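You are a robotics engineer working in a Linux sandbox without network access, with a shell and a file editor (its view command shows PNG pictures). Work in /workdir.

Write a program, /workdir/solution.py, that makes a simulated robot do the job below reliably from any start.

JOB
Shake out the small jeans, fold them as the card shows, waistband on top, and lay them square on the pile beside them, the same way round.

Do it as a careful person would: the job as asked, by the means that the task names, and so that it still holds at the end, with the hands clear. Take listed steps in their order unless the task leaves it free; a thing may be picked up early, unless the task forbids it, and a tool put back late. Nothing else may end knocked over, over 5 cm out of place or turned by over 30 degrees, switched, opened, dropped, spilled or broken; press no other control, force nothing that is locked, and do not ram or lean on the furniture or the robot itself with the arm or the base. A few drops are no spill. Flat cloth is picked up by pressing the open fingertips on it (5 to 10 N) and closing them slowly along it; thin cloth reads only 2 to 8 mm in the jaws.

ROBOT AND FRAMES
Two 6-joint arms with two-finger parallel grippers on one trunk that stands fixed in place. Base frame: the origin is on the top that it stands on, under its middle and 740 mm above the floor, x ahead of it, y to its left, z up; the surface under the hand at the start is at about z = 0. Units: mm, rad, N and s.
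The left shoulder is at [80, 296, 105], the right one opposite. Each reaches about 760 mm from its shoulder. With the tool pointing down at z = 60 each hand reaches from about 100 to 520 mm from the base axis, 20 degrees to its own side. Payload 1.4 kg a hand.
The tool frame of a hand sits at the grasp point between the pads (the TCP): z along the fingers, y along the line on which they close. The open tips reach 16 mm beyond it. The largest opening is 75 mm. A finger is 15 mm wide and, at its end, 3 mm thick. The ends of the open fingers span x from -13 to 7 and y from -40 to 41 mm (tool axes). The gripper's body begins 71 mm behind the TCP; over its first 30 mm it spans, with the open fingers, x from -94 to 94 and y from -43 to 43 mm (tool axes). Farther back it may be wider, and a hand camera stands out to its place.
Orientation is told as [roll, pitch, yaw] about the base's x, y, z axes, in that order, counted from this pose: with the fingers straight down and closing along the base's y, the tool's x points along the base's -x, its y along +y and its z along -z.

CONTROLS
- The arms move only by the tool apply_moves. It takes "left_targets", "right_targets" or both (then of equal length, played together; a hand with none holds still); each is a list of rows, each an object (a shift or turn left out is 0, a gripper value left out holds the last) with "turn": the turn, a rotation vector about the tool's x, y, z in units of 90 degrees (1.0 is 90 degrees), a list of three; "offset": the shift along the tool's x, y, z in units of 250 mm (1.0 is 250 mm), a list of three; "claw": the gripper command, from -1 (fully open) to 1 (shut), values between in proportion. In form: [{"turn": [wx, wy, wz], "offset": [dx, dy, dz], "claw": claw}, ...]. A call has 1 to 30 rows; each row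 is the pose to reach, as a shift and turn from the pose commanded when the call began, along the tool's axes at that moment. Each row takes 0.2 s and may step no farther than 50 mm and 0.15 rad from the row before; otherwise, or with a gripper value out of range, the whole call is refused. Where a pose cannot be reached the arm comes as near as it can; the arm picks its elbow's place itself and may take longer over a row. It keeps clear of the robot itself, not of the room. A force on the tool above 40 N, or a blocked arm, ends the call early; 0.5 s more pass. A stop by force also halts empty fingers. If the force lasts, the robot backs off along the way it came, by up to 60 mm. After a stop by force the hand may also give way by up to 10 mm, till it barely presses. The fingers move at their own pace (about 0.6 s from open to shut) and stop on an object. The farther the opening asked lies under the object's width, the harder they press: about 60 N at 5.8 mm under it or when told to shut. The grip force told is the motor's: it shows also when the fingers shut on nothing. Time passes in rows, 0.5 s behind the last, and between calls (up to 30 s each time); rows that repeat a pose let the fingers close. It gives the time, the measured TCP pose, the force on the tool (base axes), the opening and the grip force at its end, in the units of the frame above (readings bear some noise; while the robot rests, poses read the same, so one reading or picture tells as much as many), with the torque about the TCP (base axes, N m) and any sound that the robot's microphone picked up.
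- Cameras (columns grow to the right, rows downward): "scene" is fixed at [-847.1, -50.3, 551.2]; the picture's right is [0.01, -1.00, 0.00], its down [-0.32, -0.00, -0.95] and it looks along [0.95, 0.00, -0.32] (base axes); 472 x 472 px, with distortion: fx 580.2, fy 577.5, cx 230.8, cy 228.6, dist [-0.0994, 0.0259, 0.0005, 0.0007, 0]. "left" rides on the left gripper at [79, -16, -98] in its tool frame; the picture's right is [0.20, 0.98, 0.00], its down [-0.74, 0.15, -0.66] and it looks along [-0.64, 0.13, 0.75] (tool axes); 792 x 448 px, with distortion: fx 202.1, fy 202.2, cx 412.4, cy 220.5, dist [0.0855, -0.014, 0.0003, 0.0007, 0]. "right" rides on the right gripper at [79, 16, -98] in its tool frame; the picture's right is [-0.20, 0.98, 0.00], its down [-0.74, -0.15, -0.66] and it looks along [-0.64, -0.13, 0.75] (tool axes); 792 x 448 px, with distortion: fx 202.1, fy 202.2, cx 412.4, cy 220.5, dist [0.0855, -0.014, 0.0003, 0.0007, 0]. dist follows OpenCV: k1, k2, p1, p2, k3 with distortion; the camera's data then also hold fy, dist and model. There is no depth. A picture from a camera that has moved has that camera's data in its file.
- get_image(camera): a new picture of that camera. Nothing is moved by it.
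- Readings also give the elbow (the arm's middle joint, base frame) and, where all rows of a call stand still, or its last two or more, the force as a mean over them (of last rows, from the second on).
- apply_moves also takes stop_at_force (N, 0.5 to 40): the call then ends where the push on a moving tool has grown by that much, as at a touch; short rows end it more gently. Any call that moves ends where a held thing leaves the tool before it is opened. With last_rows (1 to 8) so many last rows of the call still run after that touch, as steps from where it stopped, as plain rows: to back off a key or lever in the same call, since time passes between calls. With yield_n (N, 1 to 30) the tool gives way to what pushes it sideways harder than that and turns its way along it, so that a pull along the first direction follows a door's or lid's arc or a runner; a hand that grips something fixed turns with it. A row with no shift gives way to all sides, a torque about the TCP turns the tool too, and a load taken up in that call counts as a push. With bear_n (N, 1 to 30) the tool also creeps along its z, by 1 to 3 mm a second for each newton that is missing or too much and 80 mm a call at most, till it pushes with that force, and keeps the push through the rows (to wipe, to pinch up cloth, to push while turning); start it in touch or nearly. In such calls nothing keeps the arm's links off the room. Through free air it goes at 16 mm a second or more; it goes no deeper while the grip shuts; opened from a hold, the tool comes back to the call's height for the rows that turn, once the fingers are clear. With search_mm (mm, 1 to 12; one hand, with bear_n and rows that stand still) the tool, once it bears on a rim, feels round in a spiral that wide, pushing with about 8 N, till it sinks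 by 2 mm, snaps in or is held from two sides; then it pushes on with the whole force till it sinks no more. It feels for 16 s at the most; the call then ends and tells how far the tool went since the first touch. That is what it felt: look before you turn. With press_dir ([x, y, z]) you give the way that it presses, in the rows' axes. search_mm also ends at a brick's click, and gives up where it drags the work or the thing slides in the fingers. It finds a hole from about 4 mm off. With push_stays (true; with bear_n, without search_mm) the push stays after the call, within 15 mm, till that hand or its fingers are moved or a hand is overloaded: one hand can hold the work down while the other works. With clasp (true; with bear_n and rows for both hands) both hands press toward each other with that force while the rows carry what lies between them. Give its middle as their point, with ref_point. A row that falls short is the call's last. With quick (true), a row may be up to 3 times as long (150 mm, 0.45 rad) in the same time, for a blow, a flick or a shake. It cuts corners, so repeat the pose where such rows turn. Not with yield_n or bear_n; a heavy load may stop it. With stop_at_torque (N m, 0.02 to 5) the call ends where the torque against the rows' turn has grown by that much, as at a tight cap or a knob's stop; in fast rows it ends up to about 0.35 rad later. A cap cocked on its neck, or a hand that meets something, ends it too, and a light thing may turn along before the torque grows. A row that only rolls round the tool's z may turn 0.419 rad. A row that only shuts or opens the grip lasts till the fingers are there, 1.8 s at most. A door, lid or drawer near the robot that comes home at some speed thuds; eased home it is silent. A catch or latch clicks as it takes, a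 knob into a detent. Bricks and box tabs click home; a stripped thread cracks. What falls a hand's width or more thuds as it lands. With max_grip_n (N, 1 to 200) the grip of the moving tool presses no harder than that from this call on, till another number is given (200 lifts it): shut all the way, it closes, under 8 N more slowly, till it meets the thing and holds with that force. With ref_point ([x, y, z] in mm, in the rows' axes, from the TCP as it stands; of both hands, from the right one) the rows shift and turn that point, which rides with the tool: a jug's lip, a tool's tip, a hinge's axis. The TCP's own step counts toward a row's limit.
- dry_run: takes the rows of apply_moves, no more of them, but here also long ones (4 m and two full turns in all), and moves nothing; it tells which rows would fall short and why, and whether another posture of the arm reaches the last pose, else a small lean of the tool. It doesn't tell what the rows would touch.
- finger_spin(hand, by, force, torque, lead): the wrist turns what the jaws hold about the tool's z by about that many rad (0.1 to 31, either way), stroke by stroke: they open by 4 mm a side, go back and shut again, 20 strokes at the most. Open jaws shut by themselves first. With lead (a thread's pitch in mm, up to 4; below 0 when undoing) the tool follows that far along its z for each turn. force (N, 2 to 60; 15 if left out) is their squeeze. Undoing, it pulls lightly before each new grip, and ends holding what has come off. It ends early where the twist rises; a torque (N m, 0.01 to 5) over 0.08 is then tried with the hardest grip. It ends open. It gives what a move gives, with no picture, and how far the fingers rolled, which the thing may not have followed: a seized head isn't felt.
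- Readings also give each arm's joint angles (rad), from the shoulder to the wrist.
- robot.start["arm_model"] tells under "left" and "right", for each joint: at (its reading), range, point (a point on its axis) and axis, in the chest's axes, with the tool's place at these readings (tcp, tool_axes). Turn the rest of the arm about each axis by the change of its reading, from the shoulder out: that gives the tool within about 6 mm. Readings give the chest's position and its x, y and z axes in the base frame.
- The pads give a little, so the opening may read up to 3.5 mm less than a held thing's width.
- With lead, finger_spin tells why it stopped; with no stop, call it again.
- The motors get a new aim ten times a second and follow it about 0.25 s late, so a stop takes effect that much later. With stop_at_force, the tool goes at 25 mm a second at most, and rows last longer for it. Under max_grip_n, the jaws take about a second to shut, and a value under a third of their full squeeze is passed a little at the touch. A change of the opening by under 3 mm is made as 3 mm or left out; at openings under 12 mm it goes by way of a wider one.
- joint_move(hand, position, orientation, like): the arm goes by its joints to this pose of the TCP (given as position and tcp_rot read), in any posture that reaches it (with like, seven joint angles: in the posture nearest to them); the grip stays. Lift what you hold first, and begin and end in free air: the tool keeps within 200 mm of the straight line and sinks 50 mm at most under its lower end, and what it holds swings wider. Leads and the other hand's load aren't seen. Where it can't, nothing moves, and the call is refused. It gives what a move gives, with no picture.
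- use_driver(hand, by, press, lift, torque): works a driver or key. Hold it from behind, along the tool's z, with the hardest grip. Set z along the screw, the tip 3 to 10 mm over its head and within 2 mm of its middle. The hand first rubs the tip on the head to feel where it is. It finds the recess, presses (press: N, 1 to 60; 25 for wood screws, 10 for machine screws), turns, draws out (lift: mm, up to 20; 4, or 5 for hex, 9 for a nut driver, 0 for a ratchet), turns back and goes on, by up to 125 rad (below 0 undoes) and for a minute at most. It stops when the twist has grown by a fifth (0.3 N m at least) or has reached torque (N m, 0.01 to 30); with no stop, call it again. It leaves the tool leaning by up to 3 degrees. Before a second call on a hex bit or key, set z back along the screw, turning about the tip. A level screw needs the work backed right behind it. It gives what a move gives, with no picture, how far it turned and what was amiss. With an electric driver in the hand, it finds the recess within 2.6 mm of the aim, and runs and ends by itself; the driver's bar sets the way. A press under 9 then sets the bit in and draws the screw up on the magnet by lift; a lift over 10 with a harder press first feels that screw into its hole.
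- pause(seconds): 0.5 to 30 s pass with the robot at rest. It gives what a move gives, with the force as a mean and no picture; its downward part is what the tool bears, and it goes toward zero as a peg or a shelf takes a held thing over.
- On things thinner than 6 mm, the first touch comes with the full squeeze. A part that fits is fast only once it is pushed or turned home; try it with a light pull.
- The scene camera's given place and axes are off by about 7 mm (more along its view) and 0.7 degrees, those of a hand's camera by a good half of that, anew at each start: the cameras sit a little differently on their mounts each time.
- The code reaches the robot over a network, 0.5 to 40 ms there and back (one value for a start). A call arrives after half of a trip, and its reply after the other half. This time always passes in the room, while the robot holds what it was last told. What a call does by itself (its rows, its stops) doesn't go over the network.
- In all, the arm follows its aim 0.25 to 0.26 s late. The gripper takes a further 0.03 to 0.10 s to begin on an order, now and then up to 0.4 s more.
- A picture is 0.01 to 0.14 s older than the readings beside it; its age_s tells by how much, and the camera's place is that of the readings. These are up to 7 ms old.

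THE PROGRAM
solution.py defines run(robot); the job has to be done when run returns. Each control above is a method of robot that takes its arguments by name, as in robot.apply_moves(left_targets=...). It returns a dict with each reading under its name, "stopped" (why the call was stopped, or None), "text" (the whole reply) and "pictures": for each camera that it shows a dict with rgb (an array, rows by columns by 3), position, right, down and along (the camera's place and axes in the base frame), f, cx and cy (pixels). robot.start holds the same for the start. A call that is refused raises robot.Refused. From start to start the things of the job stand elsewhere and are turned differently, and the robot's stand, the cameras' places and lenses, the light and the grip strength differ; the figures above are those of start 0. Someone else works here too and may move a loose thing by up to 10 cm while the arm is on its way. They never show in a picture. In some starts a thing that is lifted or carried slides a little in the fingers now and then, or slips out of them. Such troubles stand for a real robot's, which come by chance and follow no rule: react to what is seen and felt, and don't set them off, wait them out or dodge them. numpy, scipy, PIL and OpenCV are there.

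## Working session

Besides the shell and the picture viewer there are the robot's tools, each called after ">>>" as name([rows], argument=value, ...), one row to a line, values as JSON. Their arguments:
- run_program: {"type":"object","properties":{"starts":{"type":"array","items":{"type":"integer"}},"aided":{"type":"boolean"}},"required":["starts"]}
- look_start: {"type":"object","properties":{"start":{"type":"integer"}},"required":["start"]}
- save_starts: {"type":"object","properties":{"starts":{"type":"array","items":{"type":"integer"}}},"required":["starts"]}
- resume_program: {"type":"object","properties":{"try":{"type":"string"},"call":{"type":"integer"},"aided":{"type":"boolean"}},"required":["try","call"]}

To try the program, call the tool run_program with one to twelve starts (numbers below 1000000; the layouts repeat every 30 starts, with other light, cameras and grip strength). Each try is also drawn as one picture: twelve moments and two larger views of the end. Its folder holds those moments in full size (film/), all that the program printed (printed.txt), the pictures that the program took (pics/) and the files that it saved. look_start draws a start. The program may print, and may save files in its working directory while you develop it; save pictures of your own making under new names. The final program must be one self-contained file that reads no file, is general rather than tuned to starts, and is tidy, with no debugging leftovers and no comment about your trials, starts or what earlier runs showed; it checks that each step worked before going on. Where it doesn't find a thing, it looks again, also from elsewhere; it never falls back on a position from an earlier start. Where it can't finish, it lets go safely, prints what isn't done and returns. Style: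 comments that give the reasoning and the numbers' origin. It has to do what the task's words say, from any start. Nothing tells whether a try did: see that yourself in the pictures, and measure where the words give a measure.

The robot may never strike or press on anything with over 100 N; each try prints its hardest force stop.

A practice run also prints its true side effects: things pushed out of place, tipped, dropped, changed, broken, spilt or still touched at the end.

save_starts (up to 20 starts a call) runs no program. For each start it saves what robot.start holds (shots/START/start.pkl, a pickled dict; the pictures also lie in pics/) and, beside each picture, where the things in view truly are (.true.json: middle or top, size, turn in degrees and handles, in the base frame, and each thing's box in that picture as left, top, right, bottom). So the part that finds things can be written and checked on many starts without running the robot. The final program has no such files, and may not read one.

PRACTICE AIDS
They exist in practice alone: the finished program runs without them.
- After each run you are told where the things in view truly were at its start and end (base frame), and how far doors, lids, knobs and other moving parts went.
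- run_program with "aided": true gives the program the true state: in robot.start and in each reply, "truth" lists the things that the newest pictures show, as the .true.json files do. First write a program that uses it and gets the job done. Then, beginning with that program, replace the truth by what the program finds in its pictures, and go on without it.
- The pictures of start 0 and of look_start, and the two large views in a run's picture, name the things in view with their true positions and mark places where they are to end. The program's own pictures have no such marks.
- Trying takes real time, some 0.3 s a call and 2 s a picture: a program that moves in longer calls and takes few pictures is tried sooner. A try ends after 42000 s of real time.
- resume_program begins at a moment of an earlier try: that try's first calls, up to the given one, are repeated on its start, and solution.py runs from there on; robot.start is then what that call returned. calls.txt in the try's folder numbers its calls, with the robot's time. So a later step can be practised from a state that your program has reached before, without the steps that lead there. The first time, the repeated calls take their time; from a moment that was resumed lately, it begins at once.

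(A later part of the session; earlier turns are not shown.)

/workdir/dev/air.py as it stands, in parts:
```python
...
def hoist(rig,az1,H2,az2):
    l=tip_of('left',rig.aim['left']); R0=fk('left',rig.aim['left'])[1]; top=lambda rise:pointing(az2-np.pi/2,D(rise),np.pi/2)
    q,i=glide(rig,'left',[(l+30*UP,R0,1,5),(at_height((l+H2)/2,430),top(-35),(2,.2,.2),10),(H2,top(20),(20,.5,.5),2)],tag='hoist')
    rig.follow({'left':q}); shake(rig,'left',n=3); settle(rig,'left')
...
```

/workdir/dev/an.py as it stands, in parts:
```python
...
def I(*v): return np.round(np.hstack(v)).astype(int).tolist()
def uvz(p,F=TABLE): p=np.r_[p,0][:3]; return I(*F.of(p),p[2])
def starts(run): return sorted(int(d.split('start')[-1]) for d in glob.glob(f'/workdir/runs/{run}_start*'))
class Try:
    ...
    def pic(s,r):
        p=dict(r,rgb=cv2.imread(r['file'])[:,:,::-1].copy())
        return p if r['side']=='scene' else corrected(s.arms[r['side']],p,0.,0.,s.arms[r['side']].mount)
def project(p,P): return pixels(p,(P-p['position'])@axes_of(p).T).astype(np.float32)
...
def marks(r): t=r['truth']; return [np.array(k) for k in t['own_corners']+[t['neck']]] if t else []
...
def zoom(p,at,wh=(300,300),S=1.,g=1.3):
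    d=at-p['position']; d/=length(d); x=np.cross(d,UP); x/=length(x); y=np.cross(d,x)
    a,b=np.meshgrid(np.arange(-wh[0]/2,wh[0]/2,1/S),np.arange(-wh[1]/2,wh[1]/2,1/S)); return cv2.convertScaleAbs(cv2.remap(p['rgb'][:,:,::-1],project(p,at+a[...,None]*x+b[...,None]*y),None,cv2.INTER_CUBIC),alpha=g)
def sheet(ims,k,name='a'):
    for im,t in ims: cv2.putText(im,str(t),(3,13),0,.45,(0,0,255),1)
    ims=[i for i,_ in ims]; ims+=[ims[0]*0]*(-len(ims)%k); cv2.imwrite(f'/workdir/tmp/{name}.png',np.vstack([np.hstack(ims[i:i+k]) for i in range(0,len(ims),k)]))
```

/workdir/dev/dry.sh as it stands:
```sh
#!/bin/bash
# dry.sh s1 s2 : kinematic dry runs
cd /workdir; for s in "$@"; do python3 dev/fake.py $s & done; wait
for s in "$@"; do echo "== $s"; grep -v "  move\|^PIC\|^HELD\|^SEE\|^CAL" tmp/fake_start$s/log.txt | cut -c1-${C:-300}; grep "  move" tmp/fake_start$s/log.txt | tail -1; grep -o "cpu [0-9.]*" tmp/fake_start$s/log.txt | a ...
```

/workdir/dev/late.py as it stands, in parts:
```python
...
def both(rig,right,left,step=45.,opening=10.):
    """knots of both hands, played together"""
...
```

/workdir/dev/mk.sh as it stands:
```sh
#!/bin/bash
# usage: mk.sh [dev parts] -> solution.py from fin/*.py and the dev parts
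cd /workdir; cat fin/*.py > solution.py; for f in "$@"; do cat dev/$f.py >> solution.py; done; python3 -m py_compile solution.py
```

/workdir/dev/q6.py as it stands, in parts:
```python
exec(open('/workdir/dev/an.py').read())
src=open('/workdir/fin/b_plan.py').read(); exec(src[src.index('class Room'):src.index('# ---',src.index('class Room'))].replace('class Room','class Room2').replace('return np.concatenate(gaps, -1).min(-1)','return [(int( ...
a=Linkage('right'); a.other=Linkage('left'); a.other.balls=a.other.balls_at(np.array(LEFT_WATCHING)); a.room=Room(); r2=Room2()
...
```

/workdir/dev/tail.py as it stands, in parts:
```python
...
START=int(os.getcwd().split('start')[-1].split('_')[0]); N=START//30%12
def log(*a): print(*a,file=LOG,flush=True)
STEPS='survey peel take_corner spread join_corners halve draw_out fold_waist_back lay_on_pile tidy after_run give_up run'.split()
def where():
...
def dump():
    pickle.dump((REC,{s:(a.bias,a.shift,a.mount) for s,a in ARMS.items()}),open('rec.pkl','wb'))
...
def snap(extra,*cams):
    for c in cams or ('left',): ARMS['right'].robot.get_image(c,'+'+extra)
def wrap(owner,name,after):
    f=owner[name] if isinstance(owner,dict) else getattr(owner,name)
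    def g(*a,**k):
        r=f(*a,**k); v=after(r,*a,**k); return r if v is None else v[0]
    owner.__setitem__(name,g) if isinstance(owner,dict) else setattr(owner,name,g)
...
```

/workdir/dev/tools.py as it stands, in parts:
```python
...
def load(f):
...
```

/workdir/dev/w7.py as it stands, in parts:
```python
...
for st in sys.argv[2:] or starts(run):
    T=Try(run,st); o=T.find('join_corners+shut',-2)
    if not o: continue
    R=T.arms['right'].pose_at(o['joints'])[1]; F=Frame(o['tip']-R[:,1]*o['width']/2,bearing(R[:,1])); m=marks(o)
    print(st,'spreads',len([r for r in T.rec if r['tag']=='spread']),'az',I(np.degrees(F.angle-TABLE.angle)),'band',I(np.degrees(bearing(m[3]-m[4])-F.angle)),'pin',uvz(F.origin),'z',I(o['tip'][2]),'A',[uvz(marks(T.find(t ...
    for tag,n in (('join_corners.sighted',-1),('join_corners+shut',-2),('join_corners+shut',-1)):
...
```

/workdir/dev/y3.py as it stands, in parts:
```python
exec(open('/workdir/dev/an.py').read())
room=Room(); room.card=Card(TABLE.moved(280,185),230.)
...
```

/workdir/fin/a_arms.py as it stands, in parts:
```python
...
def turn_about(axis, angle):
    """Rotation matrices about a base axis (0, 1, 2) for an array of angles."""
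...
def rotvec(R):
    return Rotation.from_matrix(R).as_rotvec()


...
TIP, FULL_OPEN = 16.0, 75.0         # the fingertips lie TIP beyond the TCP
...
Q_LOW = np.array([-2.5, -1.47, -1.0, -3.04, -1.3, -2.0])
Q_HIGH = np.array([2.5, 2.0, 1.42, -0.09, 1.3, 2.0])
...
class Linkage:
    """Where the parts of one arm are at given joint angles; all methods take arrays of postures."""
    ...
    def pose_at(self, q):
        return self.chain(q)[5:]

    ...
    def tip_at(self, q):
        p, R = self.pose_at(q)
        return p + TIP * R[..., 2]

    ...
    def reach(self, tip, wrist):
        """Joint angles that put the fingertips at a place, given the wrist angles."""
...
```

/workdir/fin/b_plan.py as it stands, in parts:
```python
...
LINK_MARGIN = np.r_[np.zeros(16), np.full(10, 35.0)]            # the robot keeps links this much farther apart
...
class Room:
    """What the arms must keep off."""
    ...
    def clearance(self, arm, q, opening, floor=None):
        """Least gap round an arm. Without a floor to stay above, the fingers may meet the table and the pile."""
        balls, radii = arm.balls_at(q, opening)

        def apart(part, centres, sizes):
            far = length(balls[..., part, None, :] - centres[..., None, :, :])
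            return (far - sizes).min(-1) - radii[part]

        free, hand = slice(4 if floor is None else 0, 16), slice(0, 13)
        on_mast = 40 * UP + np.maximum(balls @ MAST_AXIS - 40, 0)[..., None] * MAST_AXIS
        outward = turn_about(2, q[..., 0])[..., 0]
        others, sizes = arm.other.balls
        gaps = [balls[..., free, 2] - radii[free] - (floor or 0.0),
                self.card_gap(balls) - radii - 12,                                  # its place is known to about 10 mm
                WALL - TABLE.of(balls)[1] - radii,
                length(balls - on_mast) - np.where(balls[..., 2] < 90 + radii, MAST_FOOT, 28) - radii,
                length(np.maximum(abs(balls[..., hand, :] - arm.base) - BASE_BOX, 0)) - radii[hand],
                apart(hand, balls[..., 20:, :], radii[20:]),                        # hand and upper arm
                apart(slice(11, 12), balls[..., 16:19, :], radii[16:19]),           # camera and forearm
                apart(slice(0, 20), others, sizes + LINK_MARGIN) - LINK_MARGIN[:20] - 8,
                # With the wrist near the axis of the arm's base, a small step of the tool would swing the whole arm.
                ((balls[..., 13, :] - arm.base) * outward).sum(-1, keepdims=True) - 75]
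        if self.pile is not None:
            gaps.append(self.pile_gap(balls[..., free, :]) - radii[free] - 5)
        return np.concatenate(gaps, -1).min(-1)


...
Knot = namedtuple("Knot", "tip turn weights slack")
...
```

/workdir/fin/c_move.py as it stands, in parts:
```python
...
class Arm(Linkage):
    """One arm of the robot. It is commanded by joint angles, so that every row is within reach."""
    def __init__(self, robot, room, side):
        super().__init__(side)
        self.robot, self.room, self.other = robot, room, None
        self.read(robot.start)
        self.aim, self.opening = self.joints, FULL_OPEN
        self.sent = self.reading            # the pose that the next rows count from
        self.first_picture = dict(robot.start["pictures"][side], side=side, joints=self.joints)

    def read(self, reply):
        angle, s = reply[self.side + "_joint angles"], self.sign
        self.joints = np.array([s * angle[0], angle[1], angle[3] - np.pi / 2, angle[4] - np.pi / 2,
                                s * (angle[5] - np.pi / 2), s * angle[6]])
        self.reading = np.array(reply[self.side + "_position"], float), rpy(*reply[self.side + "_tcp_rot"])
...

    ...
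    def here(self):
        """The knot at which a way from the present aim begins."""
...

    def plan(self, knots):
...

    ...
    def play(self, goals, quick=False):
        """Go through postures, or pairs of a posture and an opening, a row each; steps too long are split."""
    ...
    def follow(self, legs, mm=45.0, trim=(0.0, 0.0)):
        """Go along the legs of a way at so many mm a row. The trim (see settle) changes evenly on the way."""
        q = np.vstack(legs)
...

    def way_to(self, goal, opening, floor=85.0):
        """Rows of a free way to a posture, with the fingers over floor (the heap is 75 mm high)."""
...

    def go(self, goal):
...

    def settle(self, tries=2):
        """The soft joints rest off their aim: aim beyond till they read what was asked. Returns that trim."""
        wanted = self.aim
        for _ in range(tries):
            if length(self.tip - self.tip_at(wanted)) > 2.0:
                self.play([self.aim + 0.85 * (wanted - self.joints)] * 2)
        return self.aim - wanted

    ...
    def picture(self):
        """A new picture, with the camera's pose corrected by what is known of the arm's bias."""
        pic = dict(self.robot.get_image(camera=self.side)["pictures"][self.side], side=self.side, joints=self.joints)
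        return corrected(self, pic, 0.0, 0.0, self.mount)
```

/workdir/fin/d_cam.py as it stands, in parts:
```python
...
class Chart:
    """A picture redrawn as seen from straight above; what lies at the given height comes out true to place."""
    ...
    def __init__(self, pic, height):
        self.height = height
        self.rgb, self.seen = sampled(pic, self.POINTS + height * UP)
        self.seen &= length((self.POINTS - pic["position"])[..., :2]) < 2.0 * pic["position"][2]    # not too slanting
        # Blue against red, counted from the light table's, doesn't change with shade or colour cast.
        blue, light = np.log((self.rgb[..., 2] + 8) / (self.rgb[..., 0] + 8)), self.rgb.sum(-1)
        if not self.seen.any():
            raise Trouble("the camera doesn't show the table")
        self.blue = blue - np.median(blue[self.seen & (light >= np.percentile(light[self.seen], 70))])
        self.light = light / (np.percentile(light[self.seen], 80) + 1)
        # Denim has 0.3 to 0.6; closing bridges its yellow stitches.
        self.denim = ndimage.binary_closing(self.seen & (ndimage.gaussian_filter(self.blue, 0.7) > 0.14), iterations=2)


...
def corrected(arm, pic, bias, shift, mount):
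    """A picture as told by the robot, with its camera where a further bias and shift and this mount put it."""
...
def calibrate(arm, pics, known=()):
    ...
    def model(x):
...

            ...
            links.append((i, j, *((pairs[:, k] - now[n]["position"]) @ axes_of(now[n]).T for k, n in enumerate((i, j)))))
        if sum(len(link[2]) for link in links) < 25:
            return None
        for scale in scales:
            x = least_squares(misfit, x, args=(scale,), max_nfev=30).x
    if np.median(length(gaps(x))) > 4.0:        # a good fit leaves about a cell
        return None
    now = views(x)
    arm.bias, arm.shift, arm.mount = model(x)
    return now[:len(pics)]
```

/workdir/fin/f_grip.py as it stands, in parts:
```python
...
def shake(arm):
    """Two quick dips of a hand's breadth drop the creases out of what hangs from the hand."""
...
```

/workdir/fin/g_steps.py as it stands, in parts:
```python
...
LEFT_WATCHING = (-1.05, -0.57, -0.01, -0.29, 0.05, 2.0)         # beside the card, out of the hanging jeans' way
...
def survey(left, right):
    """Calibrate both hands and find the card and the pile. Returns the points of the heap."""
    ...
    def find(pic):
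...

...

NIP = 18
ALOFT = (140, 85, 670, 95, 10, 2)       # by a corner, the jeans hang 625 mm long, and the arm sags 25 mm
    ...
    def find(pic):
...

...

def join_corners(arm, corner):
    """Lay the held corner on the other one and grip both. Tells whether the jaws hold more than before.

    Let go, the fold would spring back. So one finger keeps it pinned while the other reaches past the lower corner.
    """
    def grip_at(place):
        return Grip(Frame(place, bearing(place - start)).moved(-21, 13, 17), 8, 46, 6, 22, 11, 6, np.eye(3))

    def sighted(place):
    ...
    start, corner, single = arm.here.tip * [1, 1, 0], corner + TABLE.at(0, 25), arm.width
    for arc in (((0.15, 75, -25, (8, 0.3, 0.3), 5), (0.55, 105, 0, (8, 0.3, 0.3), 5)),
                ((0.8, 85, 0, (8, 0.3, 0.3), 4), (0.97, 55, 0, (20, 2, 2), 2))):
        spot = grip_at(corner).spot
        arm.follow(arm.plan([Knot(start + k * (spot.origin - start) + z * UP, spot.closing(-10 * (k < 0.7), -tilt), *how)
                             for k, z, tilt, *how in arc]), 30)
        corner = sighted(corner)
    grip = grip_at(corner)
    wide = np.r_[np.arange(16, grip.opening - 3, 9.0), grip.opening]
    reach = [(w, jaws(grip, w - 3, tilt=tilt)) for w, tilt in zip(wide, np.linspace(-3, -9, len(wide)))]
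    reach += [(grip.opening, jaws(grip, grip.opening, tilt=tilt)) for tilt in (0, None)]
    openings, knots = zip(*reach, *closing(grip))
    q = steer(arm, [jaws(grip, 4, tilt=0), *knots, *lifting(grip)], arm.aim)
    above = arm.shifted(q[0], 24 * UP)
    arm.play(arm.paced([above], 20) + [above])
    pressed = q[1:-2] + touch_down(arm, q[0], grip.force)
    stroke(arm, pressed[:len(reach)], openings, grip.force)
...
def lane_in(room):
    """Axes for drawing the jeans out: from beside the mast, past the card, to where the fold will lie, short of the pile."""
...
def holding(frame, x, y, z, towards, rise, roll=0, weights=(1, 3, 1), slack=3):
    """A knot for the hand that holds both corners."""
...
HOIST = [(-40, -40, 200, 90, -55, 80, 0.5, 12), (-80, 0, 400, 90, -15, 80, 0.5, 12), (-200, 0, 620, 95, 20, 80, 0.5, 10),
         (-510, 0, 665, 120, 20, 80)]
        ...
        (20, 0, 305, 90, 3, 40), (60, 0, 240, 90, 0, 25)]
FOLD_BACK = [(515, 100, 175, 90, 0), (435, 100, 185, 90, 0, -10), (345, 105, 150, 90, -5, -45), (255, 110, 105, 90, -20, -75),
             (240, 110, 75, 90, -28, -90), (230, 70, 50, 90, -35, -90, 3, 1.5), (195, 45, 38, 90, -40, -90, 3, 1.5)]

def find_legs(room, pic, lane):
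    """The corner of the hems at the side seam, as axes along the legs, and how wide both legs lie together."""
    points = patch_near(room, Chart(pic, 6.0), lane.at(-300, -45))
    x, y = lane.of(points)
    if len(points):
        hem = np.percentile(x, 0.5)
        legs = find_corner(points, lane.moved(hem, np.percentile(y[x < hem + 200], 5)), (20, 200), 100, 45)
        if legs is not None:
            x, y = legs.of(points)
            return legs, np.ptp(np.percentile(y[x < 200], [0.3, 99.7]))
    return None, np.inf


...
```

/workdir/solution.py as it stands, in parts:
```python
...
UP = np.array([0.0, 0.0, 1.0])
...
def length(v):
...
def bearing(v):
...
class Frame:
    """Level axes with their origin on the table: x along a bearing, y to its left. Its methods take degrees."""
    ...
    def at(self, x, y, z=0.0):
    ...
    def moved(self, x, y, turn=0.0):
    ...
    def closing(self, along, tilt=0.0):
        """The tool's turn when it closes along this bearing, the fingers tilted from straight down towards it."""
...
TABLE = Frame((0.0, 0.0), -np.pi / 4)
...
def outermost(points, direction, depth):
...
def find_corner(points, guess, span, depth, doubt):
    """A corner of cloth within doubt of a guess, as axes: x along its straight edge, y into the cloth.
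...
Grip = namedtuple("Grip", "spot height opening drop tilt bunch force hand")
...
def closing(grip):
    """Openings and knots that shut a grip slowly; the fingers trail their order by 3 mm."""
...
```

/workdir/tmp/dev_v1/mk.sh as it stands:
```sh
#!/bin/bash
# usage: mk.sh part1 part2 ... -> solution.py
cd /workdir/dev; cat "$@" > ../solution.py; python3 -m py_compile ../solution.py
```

View /workdir/tmp/b.png

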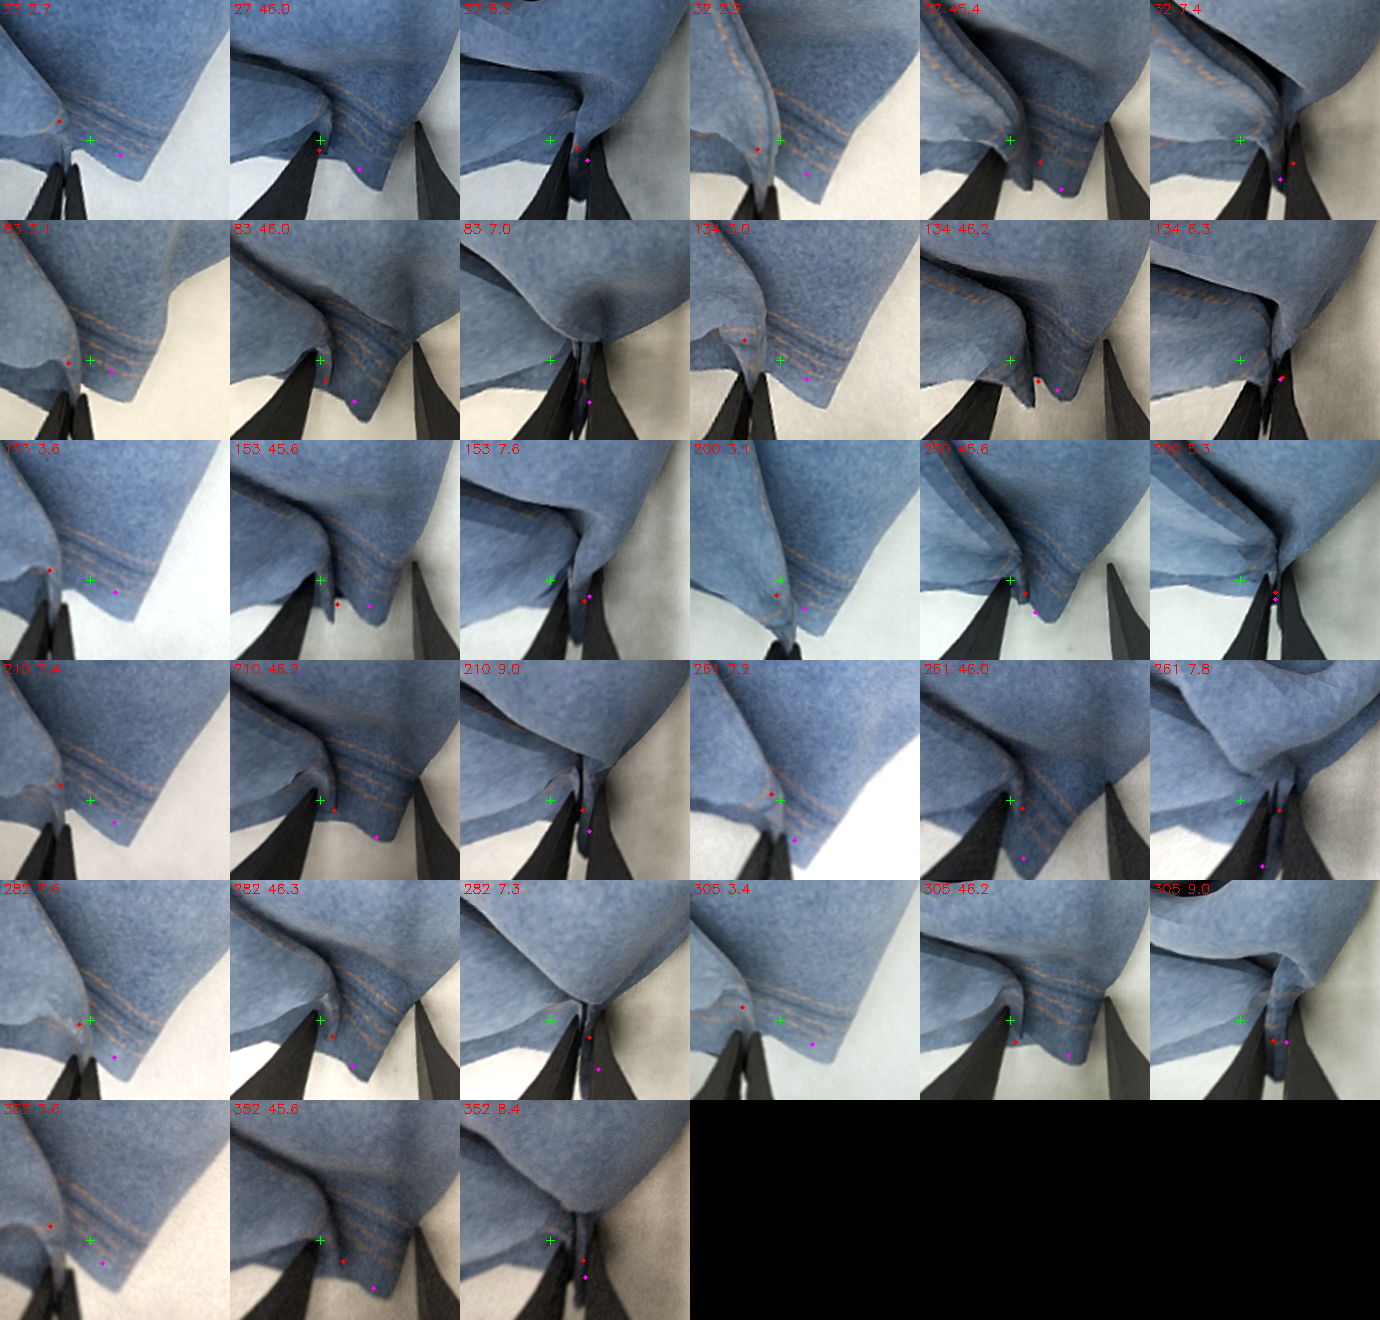

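```bash
cd /workdir; cp -r fin tmp/fin_031; python3 - <<'E'
import re
def sub(f,a,b,n=1):
    s=open(f).read(); assert s.count(a)>=1,(f,a); open(f,'w').write(s.replace(a,b) if n==0 else s.replace(a,b,n))
g='fin/g_steps.py'
s=open(g).read()
a=s.index('def join_corners'); b=s.index('    wide = np.r_[np.arange(16')
s=s[:a]+'''def side_seam(pic, guess):
    """The band's lower corner in a picture from just above it, as axes: x down the side seam, y along the band."""
    chart = Chart(pic, 8.0)
    points = Chart.POINTS[ndimage.binary_opening((chart.blue > 0.14) & (chart.light > 0.2), iterations=2)]
    near = points[length(points - guess.origin) < 55]
    if len(near) < 30:
        return guess
    guess = Frame(outermost(near, guess.moved(0, 0, -135).x, 3), guess.angle)
    seam = find_corner(points, guess, (8, 50), 12, 22)
    return seam if seam and abs(seam.angle - guess.angle) < 0.5 else guess


PIN = 16


def join_corners(arm, corner):
    """Lay the held corner on the other one and grip both. Tells whether the jaws hold more than before.

    Let go, the fold would spring back. So one finger keeps it pinned while the other reaches past the lower corner.
    """
    # As the band is folded over, the lower corner rolls outward by some 25 mm: look at it twice on the way.
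    start, single = arm.here.tip * [1, 1, 0], arm.width
    seam = Frame(corner + TABLE.at(0, 25), bearing(corner - start) + np.radians(85))
    for arc in (((0.15, 75, -25, (8, 0.3, 0.3), 5), (0.55, 105, 0, (8, 0.3, 0.3), 5)),
                ((0.8, 85, 0, (8, 0.3, 0.3), 4), (0.97, 55, 0, (20, 2, 2), 2))):
        spot = seam.moved(14, PIN, -85)
        arm.follow(arm.plan([Knot(start + k * (spot.origin - start) + z * UP, TABLE.closing(95 - 20 * k, -tilt), *how)
                             for k, z, tilt, *how in arc]), 30)
        seam = side_seam(arm.picture(), seam)
    grip = Grip(seam.moved(14, PIN, -85), 8, 48, 6, 22, 11, 6, np.eye(3))
'''+s[b:]
a=s.index('HOIST = '); b=s.index('FOLD_BACK = ')
s=s[:a]+'''HOIST = [(-80, 0, 400, 75, -10, 0, 0.5, 12), (-200, 0, 620, 95, 22, 0, 0.5, 10), (-510, 0, 665, 180, 28)]
DRAG = [(-410, 0, 615, 170, 22), (-310, 0, 578, 150, 17), (-200, 0, 500, 120, 10), (-80, 0, 400, 95, 5),
        (20, 0, 305, 90, 3), (50, 0, 240, 90, 0)]
'''+s[b:]
s=s.replace('NIP = 18','NIP = 20')
open(g,'w').write(s)
d='fin/d_cam.py'
sub(d,"""        self.blue = blue - np.median(blue[self.seen & (light >= np.percentile(light[self.seen], 70))])
""","""        self.cast = pic.get("cast") or np.median(blue[self.seen & (light >= np.percentile(light[self.seen], 70))])
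        self.blue = blue - self.cast
""")
sub(d,"""    arm.bias, arm.shift, arm.mount = model(x)
""","""    arm.bias, arm.shift, arm.mount = model(x)
    arm.cast = np.median([Chart(pic, 0.0).cast for pic in now[1:4]])      # close views may show too little of the table
""")
c='fin/c_move.py'
sub(c,"return corrected(self, pic, 0.0, 0.0, self.mount)","return dict(corrected(self, pic, 0.0, 0.0, self.mount), cast=self.cast)")
sub(c,"""        self.first_picture =""","""        self.cast = None                    # how blue the camera shows the bare table
        self.first_picture =""")
sub('fin/b_plan.py',"apart(slice(0, 20), others, sizes + LINK_MARGIN) - LINK_MARGIN[:20] - 8,","apart(outer, others, sizes + LINK_MARGIN) - LINK_MARGIN[outer] - 8,")
sub('fin/b_plan.py',"        free, hand = slice(4 if floor is None else 0, 16), slice(0, 13)\n","        first = 4 if floor is None else 0\n        free, outer, hand = slice(first, 16), slice(first, 20), slice(0, 13)\n")
E
grep -n "^HOIST\|^DRAG\|^FOLD_BACK" -A2 runs/030_start32/solution.py | head -20; grep -n "def draw_out" -A18 runs/030_start32/solution.py | head -24; cat dev/x3.py
cat > dev/y4.py <<'E'
exec(open('/workdir/dev/an.py').read())
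ims=[]
for run in ('031','030'):
  for st in starts(run):
    T=Try(run,st); o=T.find('join_corners+shut',-2)
    if not o: continue
    start=T.find('spread')['tip']*[1,1,0]; corner=TABLE.at(*eval([l for l in T.log if l.startswith('SEE free_corner [')][-1][16:]))
    seam = Frame(corner + TABLE.at(0, 25), bearing(corner - start) + np.radians(85)); out=[]
    for n in (-2,-1):
        r=T.find('join_corners.sighted',n); s=side_seam(T.pic(r),seam); out.append((s.angle!=seam.angle,I(np.degrees(s.angle-TABLE.angle)-85),uvz(marks(r)[3],s))); seam=s
    print(run,st,out)
E
python3 dev/y4.py
```

```text
1100:HOIST = [(-80, 0, 400, 75, -10, 0, 0.5, 12), (-200, 0, 620, 95, 22, 0, 0.5, 10), (-510, 0, 665, 180, 28)]
1101:DRAG = [(-410, 0, 615, 170, 20), (-310, 0, 578, 160, 15), (-200, 0, 500, 130, 10), (-80, 0, 400, 90, 8),
1102-        (20, 0, 305, 90, 5), (60, 0, 240, 90, 0)]
1103:FOLD_BACK = [(515, 100, 175, 90, 0), (435, 100, 185, 90, 0, -10), (345, 105, 150, 90, -5, -45), (255, 110, 105, 90, -20, -75),
1104-             (240, 110, 75, 90, -28, -90), (230, 70, 50, 90, -35, -90, 3, 1.5), (195, 45, 38, 90, -40, -90, 3, 1.5)]
1105-
1120:def draw_out(arm, lane):
1121-    """Hang the halved jeans, shake them, and draw them out along the lane, hems first, till leg lies on leg."""
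1122-    hoist = [holding(lane, *k) for k in HOIST]
1123-    # The hand first leans away from the pile, so that the wrist unwinds the right way round.
1124-    away = [Knot(arm.here.tip + TABLE.at(-30, -8, 100), TABLE.closing(95, -15) @ turn_about(1, np.radians(-27)), 0.5, 8)]
1125-    for widest in (150, 150, 155, 160, 170):        # one leg is 120 mm wide at the knee
1126-        arm.follow(arm.plan(away + hoist))
1127-        shake(arm)
1128-        way, away = arm.plan([holding(lane, *k) for k in DRAG]), []
1129-        trim = arm.settle(1)
1130-        arm.follow(way, 36, (trim, 0.5 * trim))
1131-        check_hold(arm)
1132-        legs, width = find_legs(arm.room, arm.other.picture(), lane)
1133-        if width < widest:
1134-            return legs, 0.5 * trim
1135-    raise Trouble("the legs would not lie on each other")
1136-
1137-
1138-def fold_waist_back(arm, legs, trim):
--
1267:def draw_out(arm, lane):
1268-    away = [Knot(arm.here.tip + TABLE.at(-30, -8, 100), TABLE.closing(95, -15) @ turn_about(1, np.radians(-27)), 0.5, 8)]
1269-    for widest in (0, 150, 155, 170):
1270-        set_az(); STATE['drags']+=1
LEAN=(42,30)[N%2]; BITE=(30,36)[N//2%2]; log('PAR lean',LEAN,'bite',BITE)
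_H,_D=HOIST,DRAG; STATE['drags']=0
def set_az():
    az=(0,15)[(N//4+STATE['drags'])%2]; STATE['az']=az
    HOIST[:]=HOIST[:2]+[(-510,0,665,180+az,28)]; DRAG[:3]=[(-410,0,615,170+az,20),(-310,0,578,160+az,15),(-200,0,500,130+az/2,10)]
def draw_out(arm, lane):
    away = [Knot(arm.here.tip + TABLE.at(-30, -8, 100), TABLE.closing(95, -15) @ turn_about(1, np.radians(-27)), 0.5, 8)]
    for widest in (0, 150, 155, 170):
        set_az(); STATE['drags']+=1
        arm.follow(arm.plan(away + [holding(lane, *k) for k in HOIST]))
        shake(arm)
        way, away = arm.plan([holding(lane, *k) for k in DRAG]), []
        trim = arm.settle(1)
        arm.follow(way, 36, (trim, 0.5 * trim))
        check_hold(arm)
        legs, width = find_legs(arm.room, arm.other.picture(), lane); log('DRAG',STATE['az'],show(legs),width)
        if width < widest:
            return legs, 0.5 * trim
    raise Trouble("the legs would not lie on each other")
def after_run():
    a=ARMS['right']; p=a.room.pile; v=viewpoint(a,p.middle.area((-150,150),(-125,125),100)); a.play(a.way_to(v,PEEK,150.)); a.picture(); snap('side'); log('END',REC[-1]['truth'])
    turn=p.middle.closing(0)@turn_about(1,np.radians(-35)); first=True
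    for x,y in ((-50,-62),(100,-45),(95,45)):
        ks=[Knot(p.middle.at(x,y,p.top+z),turn,0.5,1) for z in (85,36)]
        way=plan(a,ks) if first else a.plan(ks)
        a.play((a.way_to(way[0][-1],25,140.) if first else [(q,25) for q in a.paced(way[:1])])+a.paced(way[1:],20)+[a.pressing(way[1][-1],5)]*3); first=False; snap('pat')
        a.play(a.paced([way[0][-1]],25)); snap('up')
    a.play(a.way_to(v,PEEK,150.)); a.picture(); snap('side'); log('END',REC[-1]['truth'])
031 27 [(np.True_, [57], [2, 14, 6]), (np.True_, [69], [7, 14, 4])]
031 32 [(np.True_, [75], [3, 13, 15]), (np.True_, [78], [9, 10, 15])]
031 83 [(np.True_, [65], [3, 19, 9]), (np.True_, [78], [11, 14, 10])]
031 134 [(np.True_, [53], [0, 15, 10]), (np.True_, [67], [8, 13, 10])]
031 153 [(np.True_, [59], [1, 15, 9]), (np.True_, [72], [10, 12, 7])]
031 200 [(np.True_, [62], [1, 17, 7]), (np.True_, [70], [8, 14, 7])]
031 210 [(np.True_, [57], [2, 12, 9]), (np.True_, [69], [7, 11, 9])]
031 261 [(np.True_, [64], [1, 16, 9]), (np.True_, [67], [8, 12, 10])]
031 282 [(np.True_, [58], [0, 12, 11]), (np.True_, [66], [6, 10, 12])]
031 305 [(np.True_, [56], [0, 9, 4]), (np.True_, [68], [5, 8, 4])]
031 352 [(np.True_, [56], [3, 14, 9]), (np.True_, [62], [7, 11, 10])]
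030 27 [(np.True_, [62], [2, 13, 3]), (np.True_, [76], [6, 17, 2])]
030 32 [(np.True_, [60], [3, 16, 10]), (np.True_, [66], [7, 12, 10])]
030 83 [(np.True_, [66], [1, 18, 12]), (np.True_, [66], [7, 6, 13])]
030 134 [(np.True_, [59], [1, 13, 13]), (np.True_, [73], [9, 13, 13])]
030 153 [(np.True_, [68], [4, 17, 12]), (np.True_, [79], [12, 11, 12])]
030 210 [(np.True_, [65], [0, 13, 13]), (np.True_, [59], [6, 5, 13])]
030 261 [(np.True_, [67], [0, 15, 12]), (np.True_, [72], [7, 12, 6])]
030 282 [(np.True_, [59], [3, 12, 4]), (np.True_, [72], [5, 12, 3])]
030 305 [(np.True_, [66], [0, 13, 10]), (np.True_, [71], [4, 7, 4])]
030 352 [(np.True_, [65], [0, 14, 13]), (np.True_, [72], [7, 10, 11])]
```

```bash
cd /workdir; python3 - <<'E'
def sub(f,a,b,n=1):
    s=open(f).read(); assert s.count(a)>=1,(f,a); open(f,'w').write(s.replace(a,b) if n==0 else s.replace(a,b,n))
g='fin/g_steps.py'
sub(g,"(0.97, 55, 0,","(0.94, 55, 0,")
sub(g,"""DRAG = [(-410, 0, 615, 170, 22), (-310, 0, 578, 150, 17), (-200, 0, 500, 120, 10), (-80, 0, 400, 95, 5),
        (20, 0, 305, 90, 3), (50, 0, 240, 90, 0)]""","""DRAG = [(-410, 0, 615, 170, 20), (-310, 0, 578, 160, 15), (-200, 0, 500, 130, 10), (-80, 0, 400, 90, 8),
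        (20, 0, 305, 90, 5), (50, 0, 240, 90, 0)]""")
sub(g,"""    for widest in (150, 150, 155, 160, 170):        # one leg is 120 mm wide at the knee
        arm.follow(arm.plan([holding(lane, *k) for k in HOIST]))
        shake(arm)
        way = arm.plan([holding(lane, *k) for k in DRAG])
""","""    hoist(arm, lane)
    for widest in (150, 150, 155, 160, 170):        # one leg is 120 mm wide at the knee
        shake(arm)
        way = arm.plan([holding(lane, *k) for k in DRAG])
""")
sub(g,"""            return legs, 0.5 * trim
""","""            return legs, 0.5 * trim
        arm.follow(arm.plan([holding(lane, *k) for k in HOIST]))
""")
sub(g,"def find_legs(",'''def hoist(arm, lane):
    # The hand first leans away from the pile, so that the wrist unwinds the right way round.
    away = Knot(arm.here.tip + TABLE.at(-30, -8, 100), TABLE.closing(85, -15) @ turn_about(1, np.radians(-27)), 0.5, 8)
    arm.follow(arm.plan([away] + [holding(lane, *k) for k in HOIST]))


DEEP = dict(off=50, near=25, far=56, down=24, push=33, sink=18, rise=15, gap=36)


def grip_deeper(right, left):
    """Held by its very corner, the band curls. The left hand holds it while the right one takes half of it, flat."""
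    band, z, D = TABLE.moved(110, 130, 125), 290, DEEP
    right.follow(right.plan([holding(band, 20, 50, 480, 50, 5, 0, 1, 8), holding(band, 0, 0, z, D["off"], -15, 0, 8, 1)]))
    right.settle()
    way = plan(left, [holding(band, x, 0, z + up, 180, rise, 0, 10, 1) for x, up, rise in
                      ((45, 65, -45), (D["near"], -D["down"], -50), (D["far"], -D["down"] - 4, -50))])
    left.play(left.way_to(way[0][-1], FULL_OPEN))
    trim = left.settle()
    left.follow(way[1:2], 30, (trim, trim))
    left.squeeze(20)
    left.follow(way[2:], 20, (trim, trim))
    left.squeeze(0)
    if left.width > 3.5:
        way = right.plan([holding(band, 0, 0, z, 0, D["rise"] - 10, 0, 20, 1),
                          holding(band, D["push"], 0, z - D["sink"], 0, D["rise"], 0, 20, 1)])
        trim = right.aim - right.joints
        right.follow(way[:1], 30, (trim, trim))
        right.squeeze(D["gap"])
        right.follow(way[1:], 20, (trim, trim))
        right.squeeze(0)
    left.squeeze(45)
    left.follow(left.plan([holding(band, 130, 0, z + 70, 180, -40, 0, 1, 5)]))
    left.go(LEFT_WATCHING)
    check_hold(right)


def find_legs(''')
sub('fin/c_move.py',"    def settle(",'''    def squeeze(self, opening):
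        """Work the jaws alone; such a row lasts till the fingers are there."""
        self.play([(self.aim, opening)])

    def settle(''')
sub('dev/tail.py',"halve draw_out","halve hoist grip_deeper draw_out")
E
cat > dev/x5.py <<'E'
def check_hold(a): pass
wrap(Arm,'squeeze',lambda r,a,w:(log('SQ',a.side,w,a.width,uvz(ARMS['left'].tip),uvz(ARMS['right'].tip)),snap('sq','left','right'),setattr(a,'width',max(a.width,5)))[3:] or None)
def _run(robot):
    room = Room()
    left, right = Arm(robot, room, "left"), Arm(robot, room, "right")
    left.other, right.other = right, left
    survey(left,right)
    if hasattr(robot.r,'dry_run'):
        rng=np.random.default_rng(START); out=[]; p0,R0=right.sent; t0=time.time(); A=Linkage('right')
        while len(out)<40 and time.time()-t0<40:
            r=rng.uniform(170,330); z=rng.choice([10,50,85,85,150,300,500]); w=np.array([rng.uniform(-.6,.2)-z/350*(z>100),rng.uniform(-.6,.6),rng.uniform(-1.9,1.9)])
            q=A.reach(np.array([A.base+[r*np.cos(a),r*np.sin(a),z] for a in np.radians(np.linspace(60,150,30))]),np.tile(w,(30,1)))
            if not ((q>Q_LOW)&(q<Q_HIGH)).all(): continue
            rows=[{"offset":(R0.T@(p-p0)/250).tolist(),"turn":(rotvec(R0.T@R)/(np.pi/2)).tolist(),"claw":.9} for p,R in zip(*A.pose_at(q))]
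            try: text=robot.r.dry_run(right_targets=rows)['text']
            except robot.Refused as e: text='REFUSED '+str(e)
            out.append((q,text))
        pickle.dump(out,open('dry.pkl','wb'))
    lane=lane_in(room); right.go(plan(right,[holding(lane,*HOIST[-1])])[0][-1]); right.squeeze(0)
    grip_deeper(right,left)
E
dev/mk.sh tail x5; dev/dry.sh 3 | tail -12
```

```text
SQ right 0 3.0 [88, 217, 359] [17, 150, 665]
  plan grip_deeper gap [70] tip [1, 0, 0] turn ['3/5/4', '3/7/7', '3/10/10']
  plan grip_deeper gap [33] tip [0, 0, 0] turn ['6/7/9', '0/2/2', '1/1/1']
SQ left 20 20.0 [96, 150, 266] [110, 130, 290]
SQ left 0 3.0 [78, 176, 262] [110, 130, 290]
  plan grip_deeper gap [68] tip [0, 0, 0] turn ['1/9/9', '1/3/3', '4/1/4']
SQ right 36 36.0 [78, 176, 262] [110, 130, 290]
SQ right 0 3.0 [78, 176, 262] [91, 157, 272]
SQ left 45 45.0 [78, 176, 262] [91, 157, 272]
  plan grip_deeper gap [14] tip [0, 1] turn ['1/1/1', '2/24/24']
  move grip_deeper l 12 t 51.0 cpu 0.0 wall 1 tip [88, 217, 359] err [0, 0, 0] F [-1, 0, 0] w 14.0 
cpu 1.2
```

>>> run_program(starts=[3,51,83,105,147,200], aided=true)

```text
start 3: the program ran to its end; ended at 68 s after 91 calls; force stops 0; side effects: none; picture: runs/032_start3/film.png
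truly, at the start (base frame, mm): small jeans middle [235.0, -140.0, 19.0], its own corners (two of the hem, then the upper outer ends) [[274.0, -428.0, 10.0], [332.0, -155.0, 5.0], [322.0, -161.0, 8.0], [221.0, -99.0, 2.0]], the middle of its top edge [300.0, -68.0, 3.0], 39% lying open; folded small jeans middle [494.0, -481.0, 64.0], turned -45.0 degrees; folded small jeans middle [484.0, -484.0, 39.0], turned -44.0 degrees; folded small jeans middle [495.0, -481.0, 13.0], turned -46.0 degrees; jeans folding card middle [386.0, 21.0, 133.0], turned -43.0 degrees
truly, at the end (base frame, mm): small jeans middle [235.0, -140.0, 19.0], its own corners (two of the hem, then the upper outer ends) [[274.0, -428.0, 10.0], [332.0, -155.0, 5.0], [322.0, -161.0, 8.0], [221.0, -99.0, 2.0]], the middle of its top edge [300.0, -68.0, 3.0], 39% lying open; jeans folding card middle [386.0, 21.0, 133.0], turned -43.0 degrees

start 51: the program ran to its end; ended at 68 s after 91 calls; force stops 0; side effects: none; picture: runs/032_start51/film.png
truly, at the start (base frame, mm): small jeans middle [201.0, -65.0, 19.0], its own corners (two of the hem, then the upper outer ends) [[181.0, -355.0, 9.0], [293.0, -100.0, 5.0], [282.0, -103.0, 8.0], [196.0, -22.0, 2.0]], the middle of its top edge [280.0, -8.0, 4.0], 39% lying open; folded small jeans middle [494.0, -481.0, 64.0], turned -45.0 degrees; jeans folding card middle [505.0, -97.0, 133.0], turned -45.0 degrees; folded small jeans middle [484.0, -484.0, 39.0], turned -44.0 degrees; folded small jeans middle [495.0, -481.0, 13.0], turned -46.0 degrees
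truly, at the end (base frame, mm): small jeans middle [201.0, -65.0, 19.0], its own corners (two of the hem, then the upper outer ends) [[181.0, -355.0, 9.0], [293.0, -100.0, 5.0], [282.0, -103.0, 8.0], [196.0, -22.0, 2.0]], the middle of its top edge [280.0, -8.0, 4.0], 39% lying open; jeans folding card middle [505.0, -97.0, 133.0], turned -45.0 degrees

start 83: the program ran to its end; ended at 69 s after 90 calls; force stops 0; side effects: none; picture: runs/032_start83/film.png
truly, at the start (base frame, mm): small jeans middle [217.0, -116.0, 19.0], its own corners (two of the hem, then the upper outer ends) [[184.0, -405.0, 10.0], [308.0, -154.0, 5.0], [296.0, -157.0, 8.0], [213.0, -73.0, 2.0]], the middle of its top edge [298.0, -62.0, 3.0], 39% lying open; folded small jeans middle [494.0, -481.0, 64.0], turned -45.0 degrees; folded small jeans middle [484.0, -484.0, 39.0], turned -44.0 degrees; jeans folding card middle [556.0, -111.0, 133.0], turned -32.0 degrees; folded small jeans middle [495.0, -481.0, 13.0], turned -46.0 degrees
truly, at the end (base frame, mm): small jeans middle [217.0, -116.0, 19.0], its own corners (two of the hem, then the upper outer ends) [[184.0, -405.0, 10.0], [308.0, -154.0, 5.0], [296.0, -157.0, 8.0], [213.0, -73.0, 2.0]], the middle of its top edge [298.0, -62.0, 3.0], 39% lying open; jeans folding card middle [556.0, -111.0, 133.0], turned -32.0 degrees

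start 105: the program ran to its end; ended at 68 s after 91 calls; force stops 0; side effects: none; picture: runs/032_start105/film.png
truly, at the start (base frame, mm): small jeans middle [214.0, -73.0, 19.0], its own corners (two of the hem, then the upper outer ends) [[195.0, -364.0, 10.0], [306.0, -107.0, 5.0], [295.0, -111.0, 8.0], [208.0, -31.0, 2.0]], the middle of its top edge [292.0, -16.0, 3.0], 39% lying open; folded small jeans middle [494.0, -481.0, 64.0], turned -45.0 degrees; folded small jeans middle [484.0, -484.0, 39.0], turned -44.0 degrees; folded small jeans middle [495.0, -481.0, 13.0], turned -46.0 degrees; jeans folding card middle [425.0, 17.0, 133.0], turned -55.0 degrees
truly, at the end (base frame, mm): small jeans middle [214.0, -73.0, 19.0], its own corners (two of the hem, then the upper outer ends) [[195.0, -364.0, 10.0], [306.0, -107.0, 5.0], [295.0, -111.0, 8.0], [208.0, -31.0, 2.0]], the middle of its top edge [292.0, -16.0, 3.0], 39% lying open; jeans folding card middle [425.0, 17.0, 133.0], turned -55.0 degrees

start 147: the program ran to its end; ended at 67 s after 90 calls; force stops 0; side effects: none; picture: runs/032_start147/film.png
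truly, at the start (base frame, mm): small jeans middle [196.0, -109.0, 19.0], its own corners (two of the hem, then the upper outer ends) [[179.0, -400.0, 10.0], [289.0, -143.0, 5.0], [277.0, -147.0, 8.0], [190.0, -67.0, 2.0]], the middle of its top edge [274.0, -51.0, 3.0], 39% lying open; folded small jeans middle [494.0, -481.0, 64.0], turned -45.0 degrees; folded small jeans middle [484.0, -484.0, 39.0], turned -44.0 degrees; folded small jeans middle [495.0, -481.0, 13.0], turned -46.0 degrees; jeans folding card middle [436.0, 13.0, 133.0], turned -57.0 degrees
truly, at the end (base frame, mm): small jeans middle [196.0, -109.0, 19.0], its own corners (two of the hem, then the upper outer ends) [[179.0, -400.0, 10.0], [289.0, -143.0, 5.0], [277.0, -147.0, 8.0], [190.0, -67.0, 2.0]], the middle of its top edge [274.0, -51.0, 3.0], 39% lying open; jeans folding card middle [436.0, 13.0, 133.0], turned -57.0 degrees

start 200: the program ran to its end; ended at 69 s after 91 calls; force stops 0; side effects: none; picture: runs/032_start200/film.png
truly, at the start (base frame, mm): small jeans middle [297.0, -219.0, 19.0], its own corners (two of the hem, then the upper outer ends) [[271.0, -509.0, 10.0], [389.0, -256.0, 5.0], [377.0, -259.0, 8.0], [292.0, -177.0, 2.0]], the middle of its top edge [377.0, -164.0, 3.0], 39% lying open; jeans folding card middle [536.0, -94.0, 133.0], turned -43.0 degrees; folded small jeans middle [529.0, -516.0, 64.0], turned -45.0 degrees; folded small jeans middle [520.0, -519.0, 39.0], turned -44.0 degrees; folded small jeans middle [531.0, -516.0, 13.0], turned -46.0 degrees
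truly, at the end (base frame, mm): small jeans middle [297.0, -219.0, 19.0], its own corners (two of the hem, then the upper outer ends) [[271.0, -509.0, 10.0], [389.0, -256.0, 5.0], [377.0, -259.0, 8.0], [292.0, -177.0, 2.0]], the middle of its top edge [377.0, -164.0, 3.0], 39% lying open; jeans folding card middle [536.0, -94.0, 133.0], turned -43.0 degrees
```

```bash
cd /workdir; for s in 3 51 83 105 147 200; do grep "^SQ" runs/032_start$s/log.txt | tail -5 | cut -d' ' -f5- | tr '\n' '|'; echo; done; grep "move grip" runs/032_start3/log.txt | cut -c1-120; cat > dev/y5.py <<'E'
exec(open('/workdir/dev/an.py').read())
ims=[]; rows=[]
for st in starts('032'):
    T=Try('032',st)
    for n,cam in ((1,'left'),(1,'right'),(3,'left'),(3,'right')):
        r=T.find('grip_deeper+sq',n,cam); p=T.pic(r); l=T.find('grip_deeper+sq',n,'left'); lt=T.arms['left'].tip_at(l['joints'])
        for P,c in ((r['tip'],(255,0,0)),(lt,(0,255,0))): cv2.circle(p['rgb'],I(project(p,P)),1,c,-1)
        ims.append((zoom(p,(r['tip']+lt)/2,(110,110),2.),f'{st} {n} {cam}'))
    rows+=pickle.load(open(T.d+'/dry.pkl','rb'))
sheet(ims,8); print(len(rows),rows[0][1][:700])
E
python3 dev/y5.py
```

```text
[95, 149, 267] [111, 132, 291]|[78, 174, 261] [111, 132, 291]|[78, 174, 261] [110, 130, 292]|[78, 174, 261] [93, 158, 273]|[78, 174, 262] [93, 158, 273]|
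[95, 151, 266] [110, 131, 289]|[78, 175, 261] [110, 131, 289]|[78, 175, 261] [110, 131, 297]|[78, 175, 261] [91, 158, 279]|[78, 175, 261] [91, 158, 279]|
[95, 151, 267] [111, 129, 289]|[77, 176, 263] [111, 129, 289]|[77, 176, 263] [109, 131, 289]|[77, 176, 263] [91, 157, 273]|[77, 176, 263] [91, 157, 273]|
[95, 151, 267] [110, 130, 289]|[79, 174, 262] [110, 130, 289]|[79, 174, 262] [111, 130, 291]|[79, 174, 262] [92, 156, 276]|[79, 175, 262] [92, 156, 276]|
[95, 151, 265] [110, 131, 291]|[79, 175, 261] [110, 131, 291]|[79, 175, 261] [111, 132, 290]|[79, 175, 261] [92, 159, 272]|[79, 175, 261] [92, 159, 272]|
[96, 151, 265] [111, 132, 289]|[80, 174, 260] [111, 132, 289]|[80, 174, 260] [112, 131, 289]|[80, 174, 260] [93, 158, 273]|[80, 175, 260] [93, 158, 273]|
  move grip_deeper r 9 t 48.0 cpu 0.4 wall 78 tip [109, 127, 291] err [-1, -3, 1] F [2, 0, 2] w 0.0 
  move grip_deeper r 2 t 49.0 cpu 0.0 wall 79 tip [109, 130, 287] err [-2, -3, -2] F [-1, 0, 0] w 0.0 
  move grip_deeper r 2 t 49.9 cpu 0.0 wall 80 tip [111, 132, 291] err [0, 0, -1] F [2, 1, 1] w 0.0 
  move grip_deeper l 12 t 53.0 cpu 0.2 wall 82 tip [84, 167, 354] err [0, 0, -1] F [-1, -1, -2] w 75.1 
  move grip_deeper l 3 t 54.2 cpu 0.0 wall 82 tip [95, 150, 269] err [-1, 0, 3] F [0, 0, 0] w 75.1 
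  move grip_deeper l 1 t 55.3 cpu 0.0 wall 83 tip [95, 149, 267] err [-1, -1, 1] F [0, 0, 1] w 20.2 
  move grip_deeper l 2 t 56.3 cpu 0.0 wall 88 tip [79, 174, 263] err [1, -2, 1] F [1, 0, 2] w 20.2 
  move grip_deeper l 1 t 57.3 cpu 0.0 wall 89 tip [78, 174, 261] err [0, -2, -1] F [0, -1, 1] w 0.0 
  move grip_deeper r 6 t 59.3 cpu 0.3 wall 91 tip [111, 131, 292] err [0, 0, 2] F [1, 0, 1] w 0.0 
  move grip_deeper r 1 t 60.3 cpu 0.0 wall 93 tip [110, 130, 292] err [-1, -1, 2] F [0, 0, 0] w 36.0 
  move grip_deeper r 3 t 61.5 cpu 0.0 wall 95 tip [94, 158, 274] err [3, 0, 2] F [1, -1, 1] w 36.0 
  move grip_deeper r 1 t 62.5 cpu 0.0 wall 97 tip [93, 158, 273] err [2, 0, 1] F [1, -1, 1] w 0.0 
  move grip_deeper l 1 t 63.7 cpu 0.0 wall 99 tip [78, 174, 262] err [0, -2, 0] F [0, 0, 1] w 44.5 
  move grip_deeper l 4 t 65.3 cpu 0.3 wall 101 tip [38, 237, 357] err [2, 1, -3] F [0, -1, 0] w 44.5 
  move grip_deeper l 12 t 68.3 cpu 0.0 wall 103 tip [78, 215, 363] err [0, -1, -1] F [1, 0, 0] w 13.5 
240 right hand would fall short: row 21, 22, 23, 24, 25, 26, 27, 28, 29, 30 (row 21: the arm would meet the robot's body; short by 5.0 mm and 0.017 rad; another posture of the arm reaches the last pose)
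```

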